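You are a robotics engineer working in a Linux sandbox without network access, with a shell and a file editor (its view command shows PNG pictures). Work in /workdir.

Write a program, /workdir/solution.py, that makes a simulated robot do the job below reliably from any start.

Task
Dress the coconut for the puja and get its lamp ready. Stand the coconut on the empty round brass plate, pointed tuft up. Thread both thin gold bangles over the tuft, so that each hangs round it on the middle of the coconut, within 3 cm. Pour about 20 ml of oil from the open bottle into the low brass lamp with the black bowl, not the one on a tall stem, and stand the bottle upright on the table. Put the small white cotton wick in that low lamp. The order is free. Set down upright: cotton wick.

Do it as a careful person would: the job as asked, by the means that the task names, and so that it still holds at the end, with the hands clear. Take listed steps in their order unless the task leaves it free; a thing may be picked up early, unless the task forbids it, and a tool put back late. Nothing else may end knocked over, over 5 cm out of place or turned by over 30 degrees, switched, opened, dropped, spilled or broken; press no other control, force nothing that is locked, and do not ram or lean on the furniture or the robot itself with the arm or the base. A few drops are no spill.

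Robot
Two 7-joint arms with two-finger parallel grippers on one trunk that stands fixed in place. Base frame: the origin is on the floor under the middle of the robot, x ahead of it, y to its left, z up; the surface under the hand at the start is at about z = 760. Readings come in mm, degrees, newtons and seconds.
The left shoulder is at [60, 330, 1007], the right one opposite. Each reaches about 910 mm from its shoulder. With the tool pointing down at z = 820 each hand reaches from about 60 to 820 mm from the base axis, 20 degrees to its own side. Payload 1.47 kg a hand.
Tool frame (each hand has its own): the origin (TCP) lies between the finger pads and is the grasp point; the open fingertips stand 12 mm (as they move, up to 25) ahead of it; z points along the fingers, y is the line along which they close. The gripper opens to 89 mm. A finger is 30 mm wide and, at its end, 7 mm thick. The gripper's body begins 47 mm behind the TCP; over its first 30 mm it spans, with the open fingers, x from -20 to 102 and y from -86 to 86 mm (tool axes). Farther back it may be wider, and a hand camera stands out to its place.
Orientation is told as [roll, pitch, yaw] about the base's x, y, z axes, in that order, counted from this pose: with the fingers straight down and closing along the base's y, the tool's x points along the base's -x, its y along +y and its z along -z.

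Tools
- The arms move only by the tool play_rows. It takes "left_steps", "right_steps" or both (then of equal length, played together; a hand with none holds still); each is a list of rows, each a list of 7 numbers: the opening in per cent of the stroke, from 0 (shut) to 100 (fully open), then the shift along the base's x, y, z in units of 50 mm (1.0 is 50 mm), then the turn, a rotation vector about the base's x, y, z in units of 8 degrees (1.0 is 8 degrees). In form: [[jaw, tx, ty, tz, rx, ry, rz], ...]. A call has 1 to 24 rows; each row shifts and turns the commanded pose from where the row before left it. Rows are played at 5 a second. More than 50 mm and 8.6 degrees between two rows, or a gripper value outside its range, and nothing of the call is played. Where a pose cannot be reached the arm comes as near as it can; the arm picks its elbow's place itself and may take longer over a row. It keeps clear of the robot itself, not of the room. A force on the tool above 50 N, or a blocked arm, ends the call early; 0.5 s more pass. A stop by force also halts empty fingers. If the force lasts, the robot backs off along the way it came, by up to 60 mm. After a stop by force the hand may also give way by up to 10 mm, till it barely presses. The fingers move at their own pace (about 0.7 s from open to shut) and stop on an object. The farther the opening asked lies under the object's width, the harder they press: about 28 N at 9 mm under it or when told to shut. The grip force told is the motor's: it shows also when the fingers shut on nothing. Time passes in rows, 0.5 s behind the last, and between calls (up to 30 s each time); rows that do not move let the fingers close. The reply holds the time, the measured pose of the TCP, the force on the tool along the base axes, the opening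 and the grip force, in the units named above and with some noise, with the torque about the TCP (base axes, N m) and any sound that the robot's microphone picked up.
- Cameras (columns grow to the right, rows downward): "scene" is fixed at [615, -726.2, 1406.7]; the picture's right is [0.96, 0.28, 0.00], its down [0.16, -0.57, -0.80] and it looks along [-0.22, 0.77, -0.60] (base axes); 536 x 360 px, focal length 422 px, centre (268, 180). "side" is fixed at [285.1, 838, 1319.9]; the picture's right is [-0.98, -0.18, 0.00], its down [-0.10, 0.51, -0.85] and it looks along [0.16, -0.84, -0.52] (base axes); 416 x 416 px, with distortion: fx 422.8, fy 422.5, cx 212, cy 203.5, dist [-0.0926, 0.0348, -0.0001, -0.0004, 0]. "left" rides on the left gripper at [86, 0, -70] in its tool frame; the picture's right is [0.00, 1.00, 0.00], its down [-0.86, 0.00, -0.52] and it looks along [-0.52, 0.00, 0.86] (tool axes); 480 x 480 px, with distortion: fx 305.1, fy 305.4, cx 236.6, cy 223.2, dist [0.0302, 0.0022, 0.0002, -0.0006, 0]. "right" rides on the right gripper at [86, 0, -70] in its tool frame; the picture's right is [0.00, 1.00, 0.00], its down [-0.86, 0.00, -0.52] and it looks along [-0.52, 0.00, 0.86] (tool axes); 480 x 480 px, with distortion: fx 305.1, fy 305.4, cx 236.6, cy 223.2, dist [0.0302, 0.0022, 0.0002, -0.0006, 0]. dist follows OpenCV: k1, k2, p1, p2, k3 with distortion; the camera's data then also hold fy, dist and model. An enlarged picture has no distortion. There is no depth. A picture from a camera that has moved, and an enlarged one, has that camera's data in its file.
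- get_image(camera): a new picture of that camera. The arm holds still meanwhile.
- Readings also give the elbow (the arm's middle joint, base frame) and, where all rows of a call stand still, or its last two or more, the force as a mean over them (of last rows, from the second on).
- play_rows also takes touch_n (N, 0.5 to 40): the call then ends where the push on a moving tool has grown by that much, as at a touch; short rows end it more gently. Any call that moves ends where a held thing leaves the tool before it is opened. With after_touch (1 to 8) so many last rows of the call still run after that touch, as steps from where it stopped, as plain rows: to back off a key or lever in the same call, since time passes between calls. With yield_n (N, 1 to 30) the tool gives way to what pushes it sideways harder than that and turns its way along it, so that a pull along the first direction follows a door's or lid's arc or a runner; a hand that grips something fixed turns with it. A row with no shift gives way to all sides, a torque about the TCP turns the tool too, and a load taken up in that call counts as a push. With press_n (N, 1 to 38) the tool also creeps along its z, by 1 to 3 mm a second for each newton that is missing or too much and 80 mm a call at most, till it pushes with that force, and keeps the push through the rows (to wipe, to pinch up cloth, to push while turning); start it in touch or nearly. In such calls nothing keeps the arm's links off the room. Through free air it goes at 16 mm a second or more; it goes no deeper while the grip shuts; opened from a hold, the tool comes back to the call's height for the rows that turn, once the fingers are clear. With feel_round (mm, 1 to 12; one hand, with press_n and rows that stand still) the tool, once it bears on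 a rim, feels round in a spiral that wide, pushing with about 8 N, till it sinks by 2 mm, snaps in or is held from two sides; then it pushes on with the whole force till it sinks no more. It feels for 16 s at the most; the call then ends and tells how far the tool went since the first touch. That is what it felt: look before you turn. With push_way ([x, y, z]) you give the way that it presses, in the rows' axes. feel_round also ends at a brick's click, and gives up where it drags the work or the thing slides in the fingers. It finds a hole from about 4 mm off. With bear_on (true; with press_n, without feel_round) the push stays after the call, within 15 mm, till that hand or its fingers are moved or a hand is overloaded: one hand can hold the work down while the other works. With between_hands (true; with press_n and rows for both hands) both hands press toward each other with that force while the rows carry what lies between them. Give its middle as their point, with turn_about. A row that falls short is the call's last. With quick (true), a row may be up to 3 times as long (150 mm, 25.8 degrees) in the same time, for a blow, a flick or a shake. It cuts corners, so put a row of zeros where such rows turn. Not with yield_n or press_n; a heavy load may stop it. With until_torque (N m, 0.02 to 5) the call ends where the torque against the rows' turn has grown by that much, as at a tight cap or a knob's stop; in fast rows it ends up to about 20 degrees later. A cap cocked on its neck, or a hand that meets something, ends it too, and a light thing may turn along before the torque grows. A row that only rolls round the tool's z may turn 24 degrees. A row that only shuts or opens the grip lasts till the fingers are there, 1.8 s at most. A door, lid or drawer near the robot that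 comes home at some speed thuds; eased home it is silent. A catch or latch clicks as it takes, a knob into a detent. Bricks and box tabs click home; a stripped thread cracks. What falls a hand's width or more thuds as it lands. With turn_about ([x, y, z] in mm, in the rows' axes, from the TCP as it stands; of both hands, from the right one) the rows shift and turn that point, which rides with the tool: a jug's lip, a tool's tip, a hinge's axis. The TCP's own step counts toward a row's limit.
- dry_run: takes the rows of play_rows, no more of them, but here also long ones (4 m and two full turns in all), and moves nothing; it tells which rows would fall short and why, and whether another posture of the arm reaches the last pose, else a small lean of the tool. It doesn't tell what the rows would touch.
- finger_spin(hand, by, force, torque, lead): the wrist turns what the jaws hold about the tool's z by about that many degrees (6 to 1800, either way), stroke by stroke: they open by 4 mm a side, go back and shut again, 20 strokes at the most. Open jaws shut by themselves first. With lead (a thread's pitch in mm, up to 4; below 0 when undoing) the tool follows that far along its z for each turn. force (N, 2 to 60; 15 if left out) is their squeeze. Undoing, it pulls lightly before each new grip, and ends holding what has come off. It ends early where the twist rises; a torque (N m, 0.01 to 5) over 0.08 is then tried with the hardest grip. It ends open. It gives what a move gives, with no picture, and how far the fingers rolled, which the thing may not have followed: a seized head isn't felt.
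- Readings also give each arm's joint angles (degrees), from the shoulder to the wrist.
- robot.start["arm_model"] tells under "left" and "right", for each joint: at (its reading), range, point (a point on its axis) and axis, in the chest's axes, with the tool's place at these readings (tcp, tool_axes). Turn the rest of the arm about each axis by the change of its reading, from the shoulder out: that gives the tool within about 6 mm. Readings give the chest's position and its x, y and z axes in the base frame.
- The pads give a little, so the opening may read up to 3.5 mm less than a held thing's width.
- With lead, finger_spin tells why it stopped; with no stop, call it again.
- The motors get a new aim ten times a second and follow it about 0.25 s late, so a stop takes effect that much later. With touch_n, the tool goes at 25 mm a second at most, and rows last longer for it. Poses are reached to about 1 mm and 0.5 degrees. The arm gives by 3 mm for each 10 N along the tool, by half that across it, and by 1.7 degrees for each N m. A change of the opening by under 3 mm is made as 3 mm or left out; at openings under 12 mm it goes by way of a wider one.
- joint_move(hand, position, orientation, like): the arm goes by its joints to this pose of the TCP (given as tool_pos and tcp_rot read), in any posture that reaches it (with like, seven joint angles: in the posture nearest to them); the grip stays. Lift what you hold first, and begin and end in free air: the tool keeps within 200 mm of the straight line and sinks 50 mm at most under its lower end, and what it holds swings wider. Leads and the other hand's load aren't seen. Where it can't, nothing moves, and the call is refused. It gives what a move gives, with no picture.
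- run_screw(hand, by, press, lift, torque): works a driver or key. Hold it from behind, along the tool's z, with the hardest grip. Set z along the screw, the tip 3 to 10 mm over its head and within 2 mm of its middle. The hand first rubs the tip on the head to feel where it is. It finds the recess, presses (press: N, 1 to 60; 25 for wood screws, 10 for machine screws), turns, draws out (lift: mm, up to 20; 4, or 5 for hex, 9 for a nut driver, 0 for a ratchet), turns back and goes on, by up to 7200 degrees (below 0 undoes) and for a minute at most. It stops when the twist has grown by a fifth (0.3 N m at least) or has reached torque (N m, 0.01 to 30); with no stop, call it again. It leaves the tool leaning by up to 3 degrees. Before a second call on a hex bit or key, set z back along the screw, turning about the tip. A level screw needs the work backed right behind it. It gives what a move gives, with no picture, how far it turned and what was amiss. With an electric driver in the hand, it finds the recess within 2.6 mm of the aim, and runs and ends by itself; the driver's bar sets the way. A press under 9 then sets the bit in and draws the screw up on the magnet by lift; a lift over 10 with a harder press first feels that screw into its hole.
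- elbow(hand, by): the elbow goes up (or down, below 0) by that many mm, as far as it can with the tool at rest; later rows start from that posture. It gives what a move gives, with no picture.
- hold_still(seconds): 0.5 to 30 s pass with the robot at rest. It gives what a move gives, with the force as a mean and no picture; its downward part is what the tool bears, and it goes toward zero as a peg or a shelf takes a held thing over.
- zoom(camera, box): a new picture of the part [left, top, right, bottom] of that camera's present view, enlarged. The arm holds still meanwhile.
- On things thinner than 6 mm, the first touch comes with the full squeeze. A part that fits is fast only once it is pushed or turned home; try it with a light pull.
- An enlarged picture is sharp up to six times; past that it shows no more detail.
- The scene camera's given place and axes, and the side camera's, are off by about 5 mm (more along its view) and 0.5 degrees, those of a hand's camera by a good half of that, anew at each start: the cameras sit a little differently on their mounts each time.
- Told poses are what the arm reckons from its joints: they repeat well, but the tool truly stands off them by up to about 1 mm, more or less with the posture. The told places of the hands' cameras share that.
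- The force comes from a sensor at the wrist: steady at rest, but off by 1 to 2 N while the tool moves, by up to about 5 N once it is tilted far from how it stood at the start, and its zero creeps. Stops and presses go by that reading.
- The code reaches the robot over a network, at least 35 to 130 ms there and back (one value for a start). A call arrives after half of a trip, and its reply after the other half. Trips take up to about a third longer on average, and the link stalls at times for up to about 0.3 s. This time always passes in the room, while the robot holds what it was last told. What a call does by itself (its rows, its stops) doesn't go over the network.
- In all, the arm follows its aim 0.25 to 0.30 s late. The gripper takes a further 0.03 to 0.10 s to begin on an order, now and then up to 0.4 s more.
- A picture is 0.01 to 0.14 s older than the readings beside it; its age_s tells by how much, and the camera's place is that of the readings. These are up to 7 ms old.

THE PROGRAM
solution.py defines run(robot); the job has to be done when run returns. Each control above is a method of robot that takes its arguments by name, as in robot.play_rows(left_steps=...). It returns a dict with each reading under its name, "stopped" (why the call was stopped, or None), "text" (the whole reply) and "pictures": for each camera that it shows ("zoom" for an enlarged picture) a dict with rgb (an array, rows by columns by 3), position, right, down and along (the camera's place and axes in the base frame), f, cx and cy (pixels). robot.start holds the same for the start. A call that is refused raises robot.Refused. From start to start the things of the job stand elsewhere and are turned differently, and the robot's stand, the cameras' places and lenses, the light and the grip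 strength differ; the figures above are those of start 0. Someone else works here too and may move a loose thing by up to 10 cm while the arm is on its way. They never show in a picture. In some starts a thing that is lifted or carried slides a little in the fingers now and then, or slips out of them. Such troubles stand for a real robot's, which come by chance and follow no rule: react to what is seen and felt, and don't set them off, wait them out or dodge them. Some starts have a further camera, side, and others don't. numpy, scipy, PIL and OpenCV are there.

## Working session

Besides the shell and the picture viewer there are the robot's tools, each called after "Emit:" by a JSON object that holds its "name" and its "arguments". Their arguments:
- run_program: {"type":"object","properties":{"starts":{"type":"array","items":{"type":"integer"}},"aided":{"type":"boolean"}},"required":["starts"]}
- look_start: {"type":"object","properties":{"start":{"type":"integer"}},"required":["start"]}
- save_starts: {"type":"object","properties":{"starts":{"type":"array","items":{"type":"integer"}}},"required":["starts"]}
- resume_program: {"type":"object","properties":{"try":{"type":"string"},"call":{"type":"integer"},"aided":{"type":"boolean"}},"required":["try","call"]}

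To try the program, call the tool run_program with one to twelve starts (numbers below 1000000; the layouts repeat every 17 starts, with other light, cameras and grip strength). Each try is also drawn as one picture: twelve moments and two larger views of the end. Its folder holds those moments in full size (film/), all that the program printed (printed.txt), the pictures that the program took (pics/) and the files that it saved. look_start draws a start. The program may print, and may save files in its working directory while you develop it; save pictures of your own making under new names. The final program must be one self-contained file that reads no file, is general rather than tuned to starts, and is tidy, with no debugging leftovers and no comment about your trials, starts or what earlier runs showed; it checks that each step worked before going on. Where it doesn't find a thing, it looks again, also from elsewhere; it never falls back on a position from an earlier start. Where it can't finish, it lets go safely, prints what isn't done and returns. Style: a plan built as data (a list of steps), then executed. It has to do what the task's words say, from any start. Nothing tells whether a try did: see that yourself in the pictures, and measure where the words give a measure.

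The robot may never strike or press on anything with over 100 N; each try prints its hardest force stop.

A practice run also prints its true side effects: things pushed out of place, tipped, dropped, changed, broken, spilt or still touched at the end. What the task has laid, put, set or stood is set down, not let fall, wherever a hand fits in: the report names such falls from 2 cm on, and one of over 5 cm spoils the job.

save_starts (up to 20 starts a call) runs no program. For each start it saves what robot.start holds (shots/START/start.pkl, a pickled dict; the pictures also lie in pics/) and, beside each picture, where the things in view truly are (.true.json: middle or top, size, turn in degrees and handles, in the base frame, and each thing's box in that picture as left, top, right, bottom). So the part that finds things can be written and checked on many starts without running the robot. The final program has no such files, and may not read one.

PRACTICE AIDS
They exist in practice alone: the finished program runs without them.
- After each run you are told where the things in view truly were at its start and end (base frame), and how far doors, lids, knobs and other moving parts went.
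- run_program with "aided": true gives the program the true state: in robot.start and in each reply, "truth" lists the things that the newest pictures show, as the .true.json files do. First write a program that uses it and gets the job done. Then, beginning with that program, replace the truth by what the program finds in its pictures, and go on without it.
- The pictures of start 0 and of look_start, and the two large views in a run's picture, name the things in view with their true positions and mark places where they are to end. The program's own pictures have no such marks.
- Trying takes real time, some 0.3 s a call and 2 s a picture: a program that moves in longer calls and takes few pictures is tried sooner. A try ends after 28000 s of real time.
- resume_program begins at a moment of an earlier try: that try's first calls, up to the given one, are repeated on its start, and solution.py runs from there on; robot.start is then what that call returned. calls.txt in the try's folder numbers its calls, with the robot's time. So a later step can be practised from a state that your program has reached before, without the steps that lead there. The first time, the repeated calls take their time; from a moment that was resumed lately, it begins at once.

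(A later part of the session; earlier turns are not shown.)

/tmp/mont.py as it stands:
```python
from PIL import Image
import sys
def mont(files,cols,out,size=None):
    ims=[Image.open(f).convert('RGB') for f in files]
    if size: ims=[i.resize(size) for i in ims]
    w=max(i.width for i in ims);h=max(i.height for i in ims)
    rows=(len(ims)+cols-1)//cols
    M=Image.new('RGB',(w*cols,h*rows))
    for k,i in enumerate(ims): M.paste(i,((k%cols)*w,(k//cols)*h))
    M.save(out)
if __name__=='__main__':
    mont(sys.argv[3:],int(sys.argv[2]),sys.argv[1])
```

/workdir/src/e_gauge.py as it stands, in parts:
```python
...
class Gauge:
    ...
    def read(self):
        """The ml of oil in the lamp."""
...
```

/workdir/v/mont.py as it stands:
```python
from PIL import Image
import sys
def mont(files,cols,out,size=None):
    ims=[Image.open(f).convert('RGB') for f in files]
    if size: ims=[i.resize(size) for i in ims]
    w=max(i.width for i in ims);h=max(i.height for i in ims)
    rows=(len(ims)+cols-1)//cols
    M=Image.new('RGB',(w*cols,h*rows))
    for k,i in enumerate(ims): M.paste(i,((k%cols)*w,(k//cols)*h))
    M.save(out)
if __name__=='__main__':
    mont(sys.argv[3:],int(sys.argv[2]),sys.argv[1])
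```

Emit:
{"name": "run_program", "arguments": {"starts": [0,1,8]}}

```text
start 0: the program ran to its end; ended at 432 s after 298 calls; force stops 0; side effects: none; picture: runs/012_start0/film.png
truly, at the start (base frame, mm): coconut middle [473.0, 178.0, 838.0], turned 100.0 degrees; brass flower plate middle [545.0, -20.0, 769.0], turned -90.0 degrees; gold bangle middle [525.0, 370.0, 762.0], turned 53.0 degrees; gold bangle middle [485.0, -191.0, 762.0], turned 9.0 degrees; lamp oil bottle middle [647.0, -316.0, 834.0], turned -137.0 degrees; low brass lamp middle [584.0, -200.0, 781.0], turned -90.0 degrees; puja table top [770.0, 0.0, 760.0], turned -90.0 degrees; cotton wick middle [547.0, 286.0, 774.0], turned 120.0 degrees; kubera lamp top [590.0, -200.0, 782.0], turned -90.0 degrees; oil bottle cap middle [650.0, -420.0, 767.0], turned -90.0 degrees
truly, at the end (base frame, mm): coconut middle [473.0, 178.0, 838.0], turned 100.0 degrees; brass flower plate middle [545.0, -20.0, 769.0], turned -90.0 degrees; gold bangle middle [473.0, 179.0, 870.0], turned 27.0 degrees; gold bangle middle [485.0, -191.0, 762.0], turned 9.0 degrees; lamp oil bottle middle [647.0, -316.0, 834.0], turned -135.0 degrees; low brass lamp middle [584.0, -200.0, 781.0], turned -90.0 degrees; puja table top [770.0, 0.0, 760.0], turned -90.0 degrees; cotton wick middle [412.0, 33.0, 774.0], turned 80.0 degrees; kubera lamp top [590.0, -200.0, 782.0], turned -90.0 degrees
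truly, parts that move: rubber key tag turns from 0 (shut) to 100 (open) degrees: -0 at the start, -0 to -0 on the way, -0 at the end; large split ring turns from 0 (shut) to 110 (open) degrees: -0 at the start, -0 to -0 on the way, -0 at the end; medallion turns from 0 (shut) to 100 (open) degrees: 0 at the start, 0 to 0 on the way, 0 at the end; locker door turns from 0 (shut) to 120 (open) degrees: 0 at the start, 0 to 0 on the way, 0 at the end; cash box lock turns from 0 (shut) to 90 (open) degrees: 0 at the start, 0 to 0 on the way, 0 at the end; cash box lid turns from 0 (shut) to 105 (open) degrees: -0 at the start, -0 to -0 on the way, -0 at the end
pour the oil and stand the bottle back: the bottle is not where it was
pour the oil and stand the bottle back: the bottle is not where it was
stand the coconut on the plate: the coconut is not where it was
stand the coconut on the plate: the coconut is not where it was
stand the coconut on the plate: the coconut is not where it was
stand the coconut on the plate: the coconut is not where it was
thread the second bangle: the coconut is not upright
thread the second bangle: the coconut is not upright
thread the second bangle: the coconut is not upright
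thread the second bangle: the coconut is not upright
thread the second bangle: the coconut is not upright
stand the wick in the lamp: the wick is not where it was
stand the wick in the lamp: the lamp is not where it was
stand the wick in the lamp: the lamp is not where it was
stand the wick in the lamp: the lamp is not where it was
stand the wick in the lamp: the lamp is not where it was
Not done: stand the coconut on the plate; thread the second bangle; stand the wick in the lamp

start 1: the program ran to its end; ended at 459 s after 290 calls; force stops 0; side effects: none; picture: runs/012_start1/film.png
truly, at the start (base frame, mm): coconut middle [580.0, 383.0, 838.0], turned 89.0 degrees; brass flower plate middle [545.0, 30.0, 769.0], turned -90.0 degrees; gold bangle middle [473.0, 240.0, 762.0], turned -89.0 degrees; gold bangle middle [487.0, -137.0, 762.0], turned 12.0 degrees; lamp oil bottle middle [481.0, -489.0, 834.0], turned 22.0 degrees; low brass lamp middle [647.0, -263.0, 781.0], turned 90.0 degrees; puja table top [770.0, 50.0, 760.0], turned -90.0 degrees; cotton wick middle [569.0, 515.0, 774.0], turned -169.0 degrees; kubera lamp top [641.0, -263.0, 782.0], turned 90.0 degrees
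truly, at the end (base frame, mm): coconut middle [580.0, 383.0, 838.0], turned 89.0 degrees; brass flower plate middle [545.0, 30.0, 769.0], turned -90.0 degrees; gold bangle middle [579.0, 383.0, 870.0], turned -69.0 degrees; gold bangle middle [487.0, -137.0, 762.0], turned 12.0 degrees; lamp oil bottle middle [480.0, -488.0, 834.0], turned 23.0 degrees; low brass lamp middle [647.0, -263.0, 781.0], turned 90.0 degrees; puja table top [770.0, 50.0, 760.0], turned -90.0 degrees; cotton wick middle [432.0, 127.0, 774.0], turned 142.0 degrees; kubera lamp top [641.0, -263.0, 782.0], turned 90.0 degrees
truly, parts that move: locker door turns from 0 (shut) to 120 (open) degrees: 0 at the start, 0 to 0 on the way, 0 at the end; rubber key tag turns from 0 (shut) to 100 (open) degrees: -0 at the start, -0 to -0 on the way, -0 at the end; large split ring turns from 0 (shut) to 110 (open) degrees: -0 at the start, -0 to -0 on the way, -0 at the end; medallion turns from 0 (shut) to 100 (open) degrees: 0 at the start, 0 to 0 on the way, 0 at the end; cash box lock turns from 0 (shut) to 90 (open) degrees: 0 at the start, 0 to 0 on the way, 0 at the end; cash box lid turns from 0 (shut) to 105 (open) degrees: -0 at the start, -0 to -0 on the way, -0 at the end
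stand the coconut on the plate: the coconut is not where it was
stand the coconut on the plate: the coconut is not where it was
stand the coconut on the plate: the coconut is not where it was
stand the coconut on the plate: the coconut is not where it was
thread the second bangle: a pose is out of reach
thread the second bangle: a pose is out of reach
thread the second bangle: a pose is out of reach
thread the second bangle: a pose is out of reach
thread the second bangle: a pose is out of reach
stand the wick in the lamp: the lamp is not where it was
stand the wick in the lamp: the lamp is not where it was
stand the wick in the lamp: the lamp is not where it was
stand the wick in the lamp: the lamp is not where it was
stand the wick in the lamp: the lamp is not where it was
Not done: stand the coconut on the plate; thread the second bangle; stand the wick in the lamp

start 8: the program ran to its end; ended at 483 s after 319 calls; force stops 0; side effects: bangle was dropped, not set down; picture: runs/012_start8/film.png
truly, at the start (base frame, mm): coconut middle [530.0, 200.0, 838.0], turned -90.0 degrees; brass flower plate middle [495.0, 30.0, 769.0], turned -90.0 degrees; gold bangle middle [375.0, 254.0, 762.0], turned 126.0 degrees; gold bangle middle [382.0, -275.0, 762.0], turned -59.0 degrees; lamp oil bottle middle [576.0, -306.0, 834.0], turned -74.0 degrees; low brass lamp middle [389.0, -161.0, 781.0], turned 7.0 degrees; puja table top [720.0, 50.0, 760.0], turned -90.0 degrees; cotton wick middle [520.0, 377.0, 774.0], turned 144.0 degrees; kubera lamp top [388.0, -155.0, 782.0], turned 7.0 degrees; rose petal middle [649.0, 397.0, 766.0], turned 66.0 degrees; rose petal middle [677.0, 360.0, 766.0], turned 96.0 degrees
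truly, at the end (base frame, mm): coconut middle [530.0, 200.0, 838.0], turned -90.0 degrees; brass flower plate middle [495.0, 30.0, 769.0], turned -90.0 degrees; gold bangle middle [529.0, 199.0, 870.0], turned 105.0 degrees; gold bangle middle [595.0, 121.0, 765.0], turned 135.0 degrees; lamp oil bottle middle [571.0, -311.0, 834.0], turned -72.0 degrees; low brass lamp middle [389.0, -161.0, 781.0], turned 7.0 degrees; puja table top [720.0, 50.0, 760.0], turned -90.0 degrees; cotton wick middle [365.0, 173.0, 774.0], turned 111.0 degrees; kubera lamp top [388.0, -155.0, 782.0], turned 7.0 degrees; oil bottle cap middle [600.0, -370.0, 767.0], turned -90.0 degrees
truly, parts that move: locker door turns from 0 (shut) to 120 (open) degrees: 0 at the start, 0 to 0 on the way, 0 at the end; rubber key tag turns from 0 (shut) to 100 (open) degrees: -0 at the start, -0 to -0 on the way, -0 at the end; large split ring turns from 0 (shut) to 110 (open) degrees: -0 at the start, -0 to -0 on the way, -0 at the end; medallion turns from 0 (shut) to 100 (open) degrees: 0 at the start, 0 to 0 on the way, 0 at the end; cash box lock turns from 0 (shut) to 90 (open) degrees: 0 at the start, 0 to 0 on the way, 0 at the end; cash box lid turns from 0 (shut) to 105 (open) degrees: -0 at the start, -0 to -0 on the way, -0 at the end
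stand the coconut on the plate: the coconut is not where it was
stand the coconut on the plate: the coconut is not where it was
stand the coconut on the plate: the coconut is not where it was
stand the coconut on the plate: the coconut is not where it was
thread the first bangle: the fingers did not close on the bangle
thread the second bangle: a pose is out of reach
thread the second bangle: stopped in row 2 (right hand): the held thing left the tool; the commanded pose is now the measured one
thread the second bangle: the coconut is not where it was
thread the second bangle: the coconut is not where it was
thread the second bangle: the coconut is not where it was
stand the wick in the lamp: a pose is out of reach
stand the wick in the lamp: a pose is out of reach
stand the wick in the lamp: a pose is out of reach
stand the wick in the lamp: a pose is out of reach
stand the wick in the lamp: a pose is out of reach
Not done: stand the coconut on the plate; thread the second bangle; stand the wick in the lamp
```

```bash
cd /workdir; grep -v "^    " runs/012_start0/log.txt | grep -v "^rim\|^rise" | cut -c1-230 | head -90
```

```text
plate [(0.76, [548.0, -15.0]), (0.87, [543.0, -26.0])]
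lamp [(0.66, [586.0, -204.0])]
bottle [(0.5, [644.0, -318.0])]
coconut [(0.7, [478.0, 177.0])]
bangle [(0.83, [528.0, 374.0]), (0.59, [484.0, -194.0])]
wick [(0.99, [550.0, 290.0])]
edge 365.0
confirm lamp [ 586.5 -204.   760. ] [Sighting(score=0.903234601020813, at=array([ 587.5, -201.5,  760. ]))]
confirm bottle [ 643.5 -318.   760. ] [Sighting(score=0.6222907304763794, at=array([ 645.5, -317. ,  760. ]))]
pour plan 0.0 Pose(at=array([ 643.1, -321.4,  832. ]), heading=61.27194324667407, tilt=65) 73.69070688266817
dry {}
confirm bottle [ 645.5 -317.   760. ] [Sighting(score=0.47046607732772827, at=array([ 643. , -321.5,  760. ]))]
confirm bottle [ 643.  -321.5  760. ] []
SETBACK pour the oil and stand the bottle back the bottle is not where it was
plate [(0.77, [548.0, -15.0]), (0.87, [543.0, -26.0])]
lamp [(0.67, [585.0, -204.0])]
bottle [(0.48, [644.0, -318.0])]
coconut [(0.68, [478.0, 177.0])]
bangle [(0.83, [528.0, 374.0]), (0.63, [484.0, -194.0])]
wick [(0.99, [550.0, 290.0])]
edge 365.0
confirm lamp [ 585. -204.  760.] [Sighting(score=0.902995228767395, at=array([ 587.5, -201. ,  760. ]))]
confirm bottle [ 643.5 -318.   760. ] [Sighting(score=0.6599283218383789, at=array([ 645.5, -317. ,  760. ]))]
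pour plan 0.0 Pose(at=array([ 643.1, -321.4,  832. ]), heading=61.27194324667407, tilt=65) 73.74196223952876
dry {}
confirm bottle [ 645.5 -317.   760. ] [Sighting(score=0.5295361280441284, at=array([ 643.5, -320. ,  760. ]))]
confirm bottle [ 643.5 -320.   760. ] []
SETBACK pour the oil and stand the bottle back the bottle is not where it was
plate [(0.78, [548.0, -15.0]), (0.86, [544.0, -26.0])]
lamp [(0.67, [586.0, -204.0])]
bottle [(0.53, [644.0, -318.0])]
coconut [(0.69, [478.0, 177.0])]
bangle [(0.81, [528.0, 374.0]), (0.61, [484.0, -194.0])]
wick [(0.99, [550.0, 290.0])]
edge 365.0
confirm lamp [ 586.5 -204.   760. ] [Sighting(score=0.9060249924659729, at=array([ 588., -201.,  760.]))]
confirm bottle [ 643.5 -318.   760. ] [Sighting(score=0.6993625164031982, at=array([ 645.5, -317.5,  760. ]))]
pour plan 0.0 Pose(at=array([ 643.1, -321.9,  832. ]), heading=61.22303750888905, tilt=65) 73.72944169067655
dry {}
confirm bottle [ 645.5 -317.5  760. ] [Sighting(score=0.6114540100097656, at=array([ 644.5, -319. ,  760. ]))]
confirm bottle [ 644.5 -319.   760. ] [Sighting(score=0.3244108557701111, at=array([ 645. , -317.5,  760. ]))]
weight 0.9400000000000001
in hand 0.89 [ 1.5  4.  -6. ]
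in hand 0.86 [ 1.5  4.  -6. ]
poured 0.0 83.08
pour 100.6 83.68 0.0 0.0
pour 101.5 84.28 0.0 0.0
pour 102.3 84.88 0.0 0.0
pour 103.2 85.48 0.0 0.0
pour 104.0 86.08 0.0 0.0
pour 104.9 86.68 0.0 0.0
pour 105.7 87.28 0.0 0.0
pour 106.6 87.88 0.0 0.0
pour 107.4 88.48 0.0 0.0
pour 108.3 89.08 0.0 0.0
pour 109.2 89.68 2.2 1.59
pour 110.0 89.68 3.0 1.21
pour 110.9 89.83 8.1 4.12
pour 111.9 88.89 11.4 3.56
pour 112.8 88.0 12.4 1.98
pour 113.7 87.66 12.4 0.69
pour 114.5 87.93 12.4 0.24
pour 115.4 88.33 12.4 0.08
pour 116.2 88.73 12.4 0.03
pour 117.1 89.13 12.4 0.01
pour 117.9 89.53 12.4 0.0
pour 118.8 89.93 12.9 0.37
pour 119.6 90.33 13.4 0.54
pour 120.5 90.64 16.5 2.39
pour 121.3 89.64 18.0 2.08
pour 122.2 88.64 19.5 1.83
poured 22.621782956844726 86.6363985339908
confirm bottle [ 645.  -317.5  760. ] [Sighting(score=0.7632323503494263, at=array([ 645.5, -317. ,  760. ]))]
plate [(0.81, [548.0, -15.0]), (0.86, [544.0, -26.0])]
lamp []
bottle [(0.53, [644.0, -318.0])]
coconut [(0.69, [478.0, 177.0])]
bangle [(0.81, [528.0, 374.0]), (0.61, [484.0, -194.0])]
wick [(0.99, [550.0, 290.0])]
edge 365.0
confirm plate [544.5 -25.5 760. ] [Sighting(score=0.9454654455184937, at=array([548.5, -18.5, 760. ]))]
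confirm coconut [478.5 177.  760. ] [Sighting(score=0.6676226854324341, at=array([475., 179., 760.]))]
spokes 2.8718162
cradle [(50, 21.4), (60, 3.0), (70, 2.0), (80, 3.2), (90, 18.7), (100, 37.7), (110, 41.6), (120, 36.1), (130, 46.6)]
confirm coconut [475. 179. 760.] []
SETBACK stand the coconut on the plate the coconut is not where it was
plate [(0.81, [548.0, -15.0]), (0.86, [544.0, -26.0])]
lamp []
bottle [(0.53, [644.0, -318.0])]
coconut [(0.69, [478.0, 177.0])]
```

```bash
cd /workdir
grep -n -B1 "^confirm.*\[\]" runs/012_start0/log.txt | grep "#" | head -12; ls runs/012_start0/pics/*.png | xargs -n1 basename | tr '\n' ' ' | cut -c1-1500
```

```text
26-     #15 get_image right
56-     #32 get_image right
273-     #138 get_image left
298-     #150 get_image left
323-     #162 get_image left
348-     #174 get_image left
495-     #237 zoom left
000_left.png 000_right.png 000_scene.png 000_side.png 004_left.png 005_right.png 008_zoom.png 010_zoom.png 016_right.png 019_right.png 025_left.png 026_right.png 028_zoom.png 030_zoom.png 037_right.png 040_right.png 046_left.png 047_right.png 049_zoom.png 051_zoom.png 058_right.png 061_right.png 067_zoom.png 068_right.png 069_right.png 074_right.png 075_zoom.png 078_zoom.png 081_zoom.png 083_zoom.png 085_zoom.png 087_zoom.png 089_zoom.png 091_zoom.png 093_zoom.png 096_zoom.png 098_zoom.png 100_zoom.png 102_zoom.png 104_zoom.png 106_zoom.png 108_zoom.png 111_zoom.png 113_zoom.png 115_zoom.png 117_zoom.png 119_zoom.png 121_zoom.png 123_zoom.png 125_zoom.png 128_zoom.png 130_zoom.png 132_zoom.png 135_zoom.png 147_zoom.png 150_left.png 151_right.png 154_zoom.png 156_zoom.png 161_left.png 164_left.png 165_right.png 168_zoom.png 170_zoom.png 175_left.png 178_left.png 179_right.png 182_zoom.png 184_zoom.png 189_left.png 192_left.png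 193_right.png 196_zoom.png 198_zoom.png 203_left.png 206_left.png 207_right.png 209_zoom.png 211_zoom.png 214_zoom.png 225_left.png 231_zoom.png 234_left.png 235_right.png 237_zoom.png 239_left.png 240_right.png 242_zoom.png 245_left.png 246_right.png 248_zoom.png 250_left.png 251_right.png 253_zoom.png 256_left.png 257_right.png 259_zoom.png 261_left.png 262_right.png 264_left.png 265_right.png 270_zoom.png 272_zoom.png 276_left.png 277_right.png 279_left.png 280_right.png 285_zoom.png 287_zoom.png 300_left.png 301_right.png 304_left.png 305_right.png 3
```

```bash
cd /workdir; grep -v "^    " runs/012_start0/log.txt | grep -v "^rim\|^rise\|^pour\|^plate\|^bottle\|^wick \[\|^edge\|^bangle\|^coconut" | cut -c1-200 | sed -n '42,85p'; grep -n "SETBACK.*reach\|left the tool" -B1 runs/012_start8/log.txt | grep "#" | cut -c1-330 | head -4
```

```text
spokes 2.8210251
cradle [(50, 21.6), (60, 3.0), (70, 2.0), (80, 3.2), (90, 18.7), (100, 37.7), (110, 41.6), (120, 36.1), (130, 46.7)]
confirm coconut [474.5 180.5 760. ] []
SETBACK stand the coconut on the plate the coconut is not where it was
lamp []
confirm plate [543.  -25.5 760. ] [Sighting(score=0.9465924501419067, at=array([548.5, -18.5, 760. ]))]
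confirm coconut [477.  178.5 760. ] [Sighting(score=0.6791502237319946, at=array([475. , 179.5, 760. ]))]
spokes 2.930433
cradle [(50, 21.4), (60, 3.0), (70, 2.0), (80, 3.2), (90, 18.7), (100, 37.7), (110, 41.5), (120, 36.0), (130, 46.6)]
confirm coconut [475.  179.5 760. ] []
SETBACK stand the coconut on the plate the coconut is not where it was
lamp []
confirm coconut [477.  178.5 760. ] [Sighting(score=0.6879372596740723, at=array([475. , 179.5, 760. ]))]
spokes 2.9070034
roomiest left Pose(at=array([528. , 373.5, 772. ]), heading=5.310311574511053, tilt=0) 0.0
confirm bangle [528.  373.5 760. ] [Sighting(score=0.568717896938324, at=array([527. , 374.5, 760. ]))]
confirm bangle [527.  374.5 760. ] [Sighting(score=0.5986127257347107, at=array([527.5, 374. , 760. ]))]
table [526.6 373.2 772.9]
confirm coconut [475.  179.5 760. ] [Sighting(score=0.45034104585647583, at=array([477.5, 181. , 760. ]))]
seat [474.6 178.7 889.3] 897.4866666666667
hung [Sighting(score=0.3694039583206177, at=array([474. , 180.5, 760. ]))]
lamp []
confirm coconut [475.5 180.  760. ] [Sighting(score=0.5399054288864136, at=array([473., 176., 760.]))]
spokes 1.2127937
SETBACK thread the second bangle the coconut is not upright
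lamp []
confirm coconut [475.5 180.  760. ] [Sighting(score=0.5244780778884888, at=array([473., 176., 760.]))]
spokes 1.2048904
SETBACK thread the second bangle the coconut is not upright
lamp []
confirm coconut [475.5 180.  760. ] [Sighting(score=0.5454668998718262, at=array([473., 176., 760.]))]
spokes 1.214372
SETBACK thread the second bangle the coconut is not upright
lamp []
confirm coconut [475.5 180.  760. ] [Sighting(score=0.5501508116722107, at=array([472.5, 176. , 760. ]))]
spokes 1.2254577
SETBACK thread the second bangle the coconut is not upright
lamp []
confirm coconut [477.  178.5 760. ] [Sighting(score=0.536884069442749, at=array([472.5, 176.5, 760. ]))]
spokes 1.2254477
SETBACK thread the second bangle the coconut is not upright
lamp []
lamp [(0.53, [584.0, -224.0])]
roomiest left Pose(at=array([550.5, 289.5, 797. ]), heading=-4.72013693104356, tilt=0) 0.0
313-    #153 t208.7 1 l [371.8, 254.8, 779.9] F [0.7, -0.5, -0.8] w 77.9 J [-69, -81, 87, 152, 83, 84, -85]
314:    #154 t210.8 1 l [373.5, 253.7, 785.7] F [1.2, 0.9, 1.7] w 22.8 J [-69, -81, 86, 152, 82, 84, -85] STOP stopped in row 1 (left hand): the held thing left the tool; the commanded pose is now the measured one
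393-    #203 t297.3 1 r [380.0, -274.2, 779.5] F [-0.2, 0.7, 0.3] w 88.9 J [110, 31, -92, 155, 53, 40, -58]
426-    #222 t331.6 23 r [522.0, 183.7, 964.4] F [-0.3, 0.5, -0.6] w 68.4 J [56, 67, -56, 18, 52, 102, -8] right hand out of reach, approached as far as the arm can: row 21 (row 21: the arm is stretched; short by 12.0 mm and 0.0 degrees)
```

```bash
cd /workdir; P=runs/012_start0/pics; python3 v/mont.py v/a.png 4 $P/016_right.png $P/019_right.png $P/074_right.png $P/135_zoom.png $P/151_right.png $P/161_left.png $P/225_left.png $P/237_zoom.png; sed -n 300,316p runs/012_start8/log.txt | cut -c1-200; grep -n "roomiest\|SETBACK\|out of reach" runs/012_start8/log.txt | cut -c1-260 | sed -n '5,20p'
```

```text
spokes 2.742153
roomiest left Pose(at=array([373.5, 250.5, 772. ]), heading=-44.229591821213425, tilt=0) 0.5
    #145 t194.2 8 l [372.6, 251.1, 965.2] F [0.4, -0.6, -0.4] w 88.9 J [-72, -76, 56, 138, 55, 100, -82]
     #146 zoom left
confirm bangle [373.5 250.5 760. ] [Sighting(score=0.8829231262207031, at=array([375., 253., 760.]))]
    #147 t196.8 9 l [373.7, 253.6, 835.1] F [0.5, -0.4, -0.4] w 88.9 J [-69, -81, 76, 150, 73, 89, -84]
     #148 zoom left
confirm bangle [375. 253. 760.] [Sighting(score=0.8438562750816345, at=array([373.5, 254.5, 760. ]))]
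    #149 t198.5 5 l [372.3, 254.9, 788.1] F [0.3, -0.4, -0.6] w 88.9 J [-69, -82, 85, 152, 82, 85, -84]
    #150 t201.5 16 l [372.4, 254.6, 772.8] F [0.6, -0.3, -0.6] w 88.9 J [-69, -82, 88, 152, 84, 84, -85] STOP stopped in row 12 (left hand): the force on the tool changed by as much as was asked; the 
table [372.4 254.6 772.8]
    #151 t202.3 1 l [372.3, 254.6, 776.5] F [0.4, -0.3, -0.6] w 88.9 J [-69, -82, 88, 152, 84, 84, -85]
    #152 t207.9 1 l [372.3, 254.6, 776.9] F [0.9, -0.6, 0.8] w 77.9 J [-69, -82, 87, 152, 84, 84, -85]
    #153 t208.7 1 l [371.8, 254.8, 779.9] F [0.7, -0.5, -0.8] w 77.9 J [-69, -81, 87, 152, 83, 84, -85]
    #154 t210.8 1 l [373.5, 253.7, 785.7] F [1.2, 0.9, 1.7] w 22.8 J [-69, -81, 86, 152, 82, 84, -85] STOP stopped in row 1 (left hand): the held thing left the tool; the commanded pose is now the mea
    #155 t212.6 1 l [373.0, 253.2, 784.2] F [0.4, -0.3, -0.6] w 88.9 J [-69, -81, 86, 152, 82, 84, -85]
SETBACK thread the first bangle the fingers did not close on the bangle
301:roomiest left Pose(at=array([373.5, 250.5, 772. ]), heading=-44.229591821213425, tilt=0) 0.5
316:SETBACK thread the first bangle the fingers did not close on the bangle
332:roomiest left Pose(at=array([393. , 271.5, 772. ]), heading=10.03619581009282, tilt=0) 0.3
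373:roomiest right Pose(at=array([ 381. , -271.5,  772. ]), heading=30.328405587303877, tilt=0) 0.3
389:    #199 t284.7 23 r [521.6, 182.9, 964.2] F [0.1, 0.6, 0.0] w 68.4 J [58, 67, -61, 22, 55, 102, -10] right hand out of reach, approached as far as the arm can: row 21 (row 21: the arm is stretched; short by 12.0 mm and 0.0 degrees)
394:SETBACK thread the second bangle a pose is out of reach
410:roomiest right Pose(at=array([ 381., -270.,  772.]), heading=30.587321318237134, tilt=0) 0.3
426:    #222 t331.6 23 r [522.0, 183.7, 964.4] F [-0.3, 0.5, -0.6] w 68.4 J [56, 67, -56, 18, 52, 102, -8] right hand out of reach, approached as far as the arm can: row 21 (row 21: the arm is stretched; short by 12.0 mm and 0.0 degrees)
429:SETBACK thread the second bangle stopped in row 2 (right hand): the held thing left the tool; the commanded pose is now the measured one
464:SETBACK thread the second bangle the coconut is not where it was
499:SETBACK thread the second bangle the coconut is not where it was
534:SETBACK thread the second bangle the coconut is not where it was
546:roomiest left Pose(at=array([519. , 376.5, 797. ]), heading=5.784738394736535, tilt=0) 0.4
556:roomiest left Pose(at=array([365., 175., 797.]), heading=-26.939528063800815, tilt=0) 0.0
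581:roomiest right Pose(at=array([363. , 169.5, 797. ]), heading=58.75872314830154, tilt=0) 0.0
582:    #285 t426.7 13 r [363.2, 160.3, 965.6] F [0.5, 0.6, 0.0] w 31.9 J [112, 49, -81, 88, 49, 84, -28] right hand out of reach, approached as far as the arm can: row 12 (row 12: the arm would meet the other arm; short by 6.0 mm and 1.0 degrees)
```

View /workdir/v/a.png

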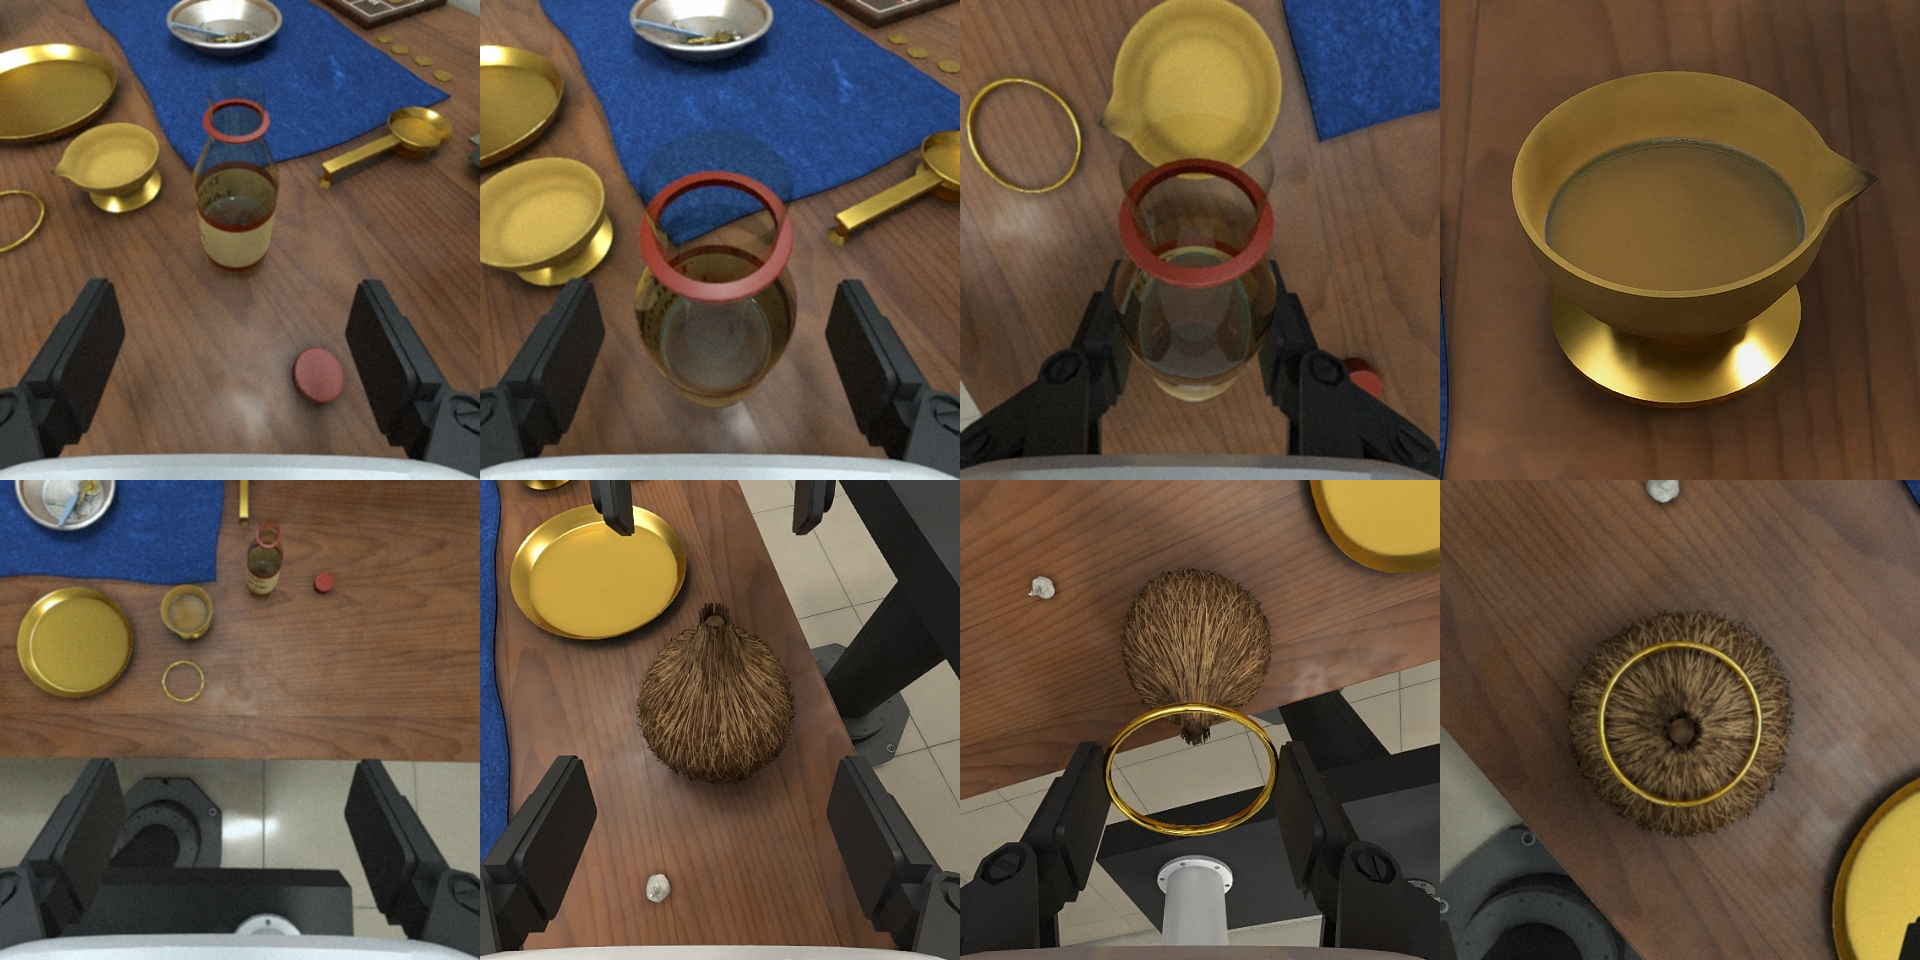

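```bash
cd /workdir; for s in 1 8; do grep "^weight\|^in hand\|^pour" runs/012_start$s/log.txt | sed 's/^pour //' | cut -c1-110 | tr '\n' '|'; echo; grep "^rise" runs/012_start$s/log.txt | cut -c6- | tr '\n' '|'; echo; done; grep "^rise" runs/012_start0/log.txt | cut -c6- | tr '\n' '|'; sed -n '/^weight/,/^poured/p' runs/012_start0/log.txt | grep "#" | cut -c1-150; sed -n 423,429p runs/012_start8/log.txt | cut -c1-130
```

```text
plan 0.0 Pose(at=array([ 476.6, -490.7,  832. ]), heading=39.466356361255926, tilt=65) 66.68690932618236|weight 1.1|in hand 0.95 [ 0.5  1.5 -2. ]|in hand 0.85 [ 0.5  1.5 -2. ]|poured 0.0 80.2|49.3 80.8 0.0 0.0|50.3 81.4 0.0 0.0|51.3 82.0 0.0 0.0|52.3 82.6 0.0 0.0|53.2 83.2 0.0 0.0|54.2 83.8 0.0 0.0|55.1 84.4 0.0 0.0|56.1 85.0 0.0 0.0|57.1 85.6 0.0 0.0|58.1 86.2 0.0 0.0|59.1 86.8 0.0 0.0|60.0 87.4 0.0 0.0|61.0 88.0 0.0 0.0|62.0 88.6 1.7 1.1|63.0 88.79 2.5 0.91|64.0 89.05 4.4 1.55|64.9 89.07 9.0 3.87|65.9 88.22 9.9 1.93|66.8 88.09 11.4 1.76|67.8 87.96 12.4 1.28|68.8 87.95 12.4 0.45|69.8 88.34 12.4 0.16|70.7 88.74 12.4 0.05|71.7 89.14 13.4 0.68|72.7 89.37 13.9 0.57|73.8 89.63 16.0 1.4|74.7 89.03 16.5 0.86|75.7 88.9 17.5 0.96|76.7 88.67 17.5 0.34|77.6 88.98 19.5 1.59|poured 23.17298185444803 86.98217635045096|
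0.013 45.5|0.012 45.5|0.014 46.2|0.011 46.2|0.013 42.4|0.01 44.7|0.013 44.7|0.011 44.7|0.013 44.7|0.012 45.5|0.009 45.5|0.01 45.5|0.012 46.2|0.011 46.2|0.053 1.7|0.076 2.5|0.049 4.4|0.112 9.0|0.149 9.9|0.144 11.4|0.155 12.4|0.159 11.9|0.154 11.9|0.153 12.4|0.181 13.4|0.167 13.9|0.173 16.0|0.187 16.5|0.21 17.5|0.21 17.5|0.173 19.5|0.299 23.2|
plan 1.5 Pose(at=array([ 572.7, -307.5,  832. ]), heading=63.001108788586194, tilt=65) 103.67208788734523|weight 0.6599999999999999|in hand 0.94 [-3.  0.  0.]|in hand 0.88 [-3.  0.  0.]|poured 0.0 84.0|47.9 84.6 0.0 0.0|48.8 85.2 0.0 0.0|49.7 85.8 0.0 0.0|50.6 86.4 0.0 0.0|51.6 87.0 0.0 0.0|52.5 87.6 0.0 0.0|53.4 88.2 0.0 0.0|54.4 88.8 0.0 0.0|55.3 89.4 1.8 1.3|56.2 89.51 2.8 1.21|57.1 89.66 5.5 2.32|58.0 89.39 7.7 2.4|59.0 89.09 9.4 1.98|59.9 88.94 10.4 1.37|60.8 89.03 11.4 1.21|61.7 89.12 11.4 0.42|62.6 89.52 11.9 0.52|63.5 89.9 11.9 0.18|64.5 90.3 12.4 0.39|65.4 90.7 14.4 1.61|66.3 90.26 16.5 2.03|67.2 89.26 17.5 1.45|68.2 88.62 18.5 1.17|69.2 88.22 18.5 0.41|70.1 88.47 22.1 2.72|poured 22.07058405924142 86.46507464462769|
0.011 41.6|0.006 46.2|0.005 45.5|0.006 45.5|0.007 45.5|0.006 45.5|0.006 42.4|0.005 43.9|0.006 0.8|0.107 1.8|0.125 2.8|0.064 5.5|0.113 7.7|0.109 9.4|0.128 10.4|0.144 11.4|0.141 10.9|0.165 11.9|0.163 11.4|0.174 12.4|0.17 14.4|0.172 16.5|0.176 17.5|0.171 18.5|0.163 18.5|0.237 22.1|0.26 22.1|
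0.016 45.5|0.01 46.2|0.007 46.2|0.008 44.7|0.011 45.5|0.013 46.2|0.009 44.7|0.009 46.2|0.012 46.2|0.017 0.4|0.01 46.2|0.042 2.2|0.115 3.0|0.103 8.1|0.117 11.4|0.125 12.4|0.135 12.4|0.137 12.4|0.123 12.4|0.126 12.4|0.136 12.4|0.149 12.4|0.151 12.9|0.174 13.4|0.151 16.5|0.179 18.0|0.163 19.5|0.289 22.6|     #54 zoom left
     #55 get_image right
     #56 get_image right
    #57 t90.3 6 r [642.6, -322.2, 890.6] F [0.7, 0.0, -0.8] w 48.8 J [-61, 37, 51, 115, 58, 44, -126]
    #58 t92.1 6 r [565.2, -279.9, 896.1] F [0.4, -0.1, -0.9] w 48.8 J [-66, 29, 54, 124, 56, 54, -130]
    #59 t95.7 15 r [564.7, -281.7, 860.4] F [0.2, 0.2, -0.7] w 48.8 J [-36, 15, 38, 123, 8, 41, -78]
     #60 get_image right
     #61 zoom left
    #219 t322.9 1 r [379.6, -271.6, 779.7] F [-1.2, 0.5, 3.0] w 68.4 J [110, 34, -92, 154, 56, 42, -60]
    #220 t324.4 4 r [379.2, -271.8, 793.9] F [-0.2, 0.7, -0.3] w 68.4 J [114, 36, -97, 154, 54, 45, -59]
    #221 t326.8 9 r [379.1, -272.2, 965.3] F [-0.7, 0.9, 0.4] w 68.4 J [126, 50, -129, 141, 38, 78, -55]
    #222 t331.6 23 r [522.0, 183.7, 964.4] F [-0.3, 0.5, -0.6] w 68.4 J [56, 67, -56, 18, 52, 102, -8] right hand out of reach, ap
    #223 t332.8 17 r [519.4, 171.4, 966.0] F [0.0, 0.3, -0.1] w 0.0 J [67, 60, -59, 41, 48, 95, -14] STOP stopped in row 2 (right 
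    #224 t334.1 1 r [519.3, 171.6, 966.0] F [-0.1, 0.6, -0.1] w 88.9 J [67, 60, -59, 41, 48, 95, -14]
SETBACK thread the second bangle stopped in row 2 (right hand): the held thing left the tool; the commanded pose is now the measur
```

```bash
cd /workdir; python3 - <<'E'
import glob,re
from PIL import Image, ImageDraw
L=open('runs/012_start8/log.txt').read().split('\n')
# pair the log's picture calls with the saved files, in order
files=sorted(f for f in glob.glob('runs/012_start8/pics/*.png') if '/000_' not in f)
k=-1; out=[]
for l in L:
    if re.match(r'\s+#\d+ (zoom|get_image)',l): k+=1
    if l.startswith('rise'): out.append((files[k],l))
sel=[out[i] for i in (11,13,17,20,22,24,25,26)]
M=Image.new('RGB',(4*490,2*370))
for i,(f,l) in enumerate(sel):
    im=Image.open(f).convert('RGB').crop((60,50,430,330)).resize((490,370),Image.LANCZOS); ImageDraw.Draw(im).text((5,5),l); M.paste(im,((i%4)*490,(i//4)*370))
M.save('v/a.png')
E
```

```text
(no output)
```

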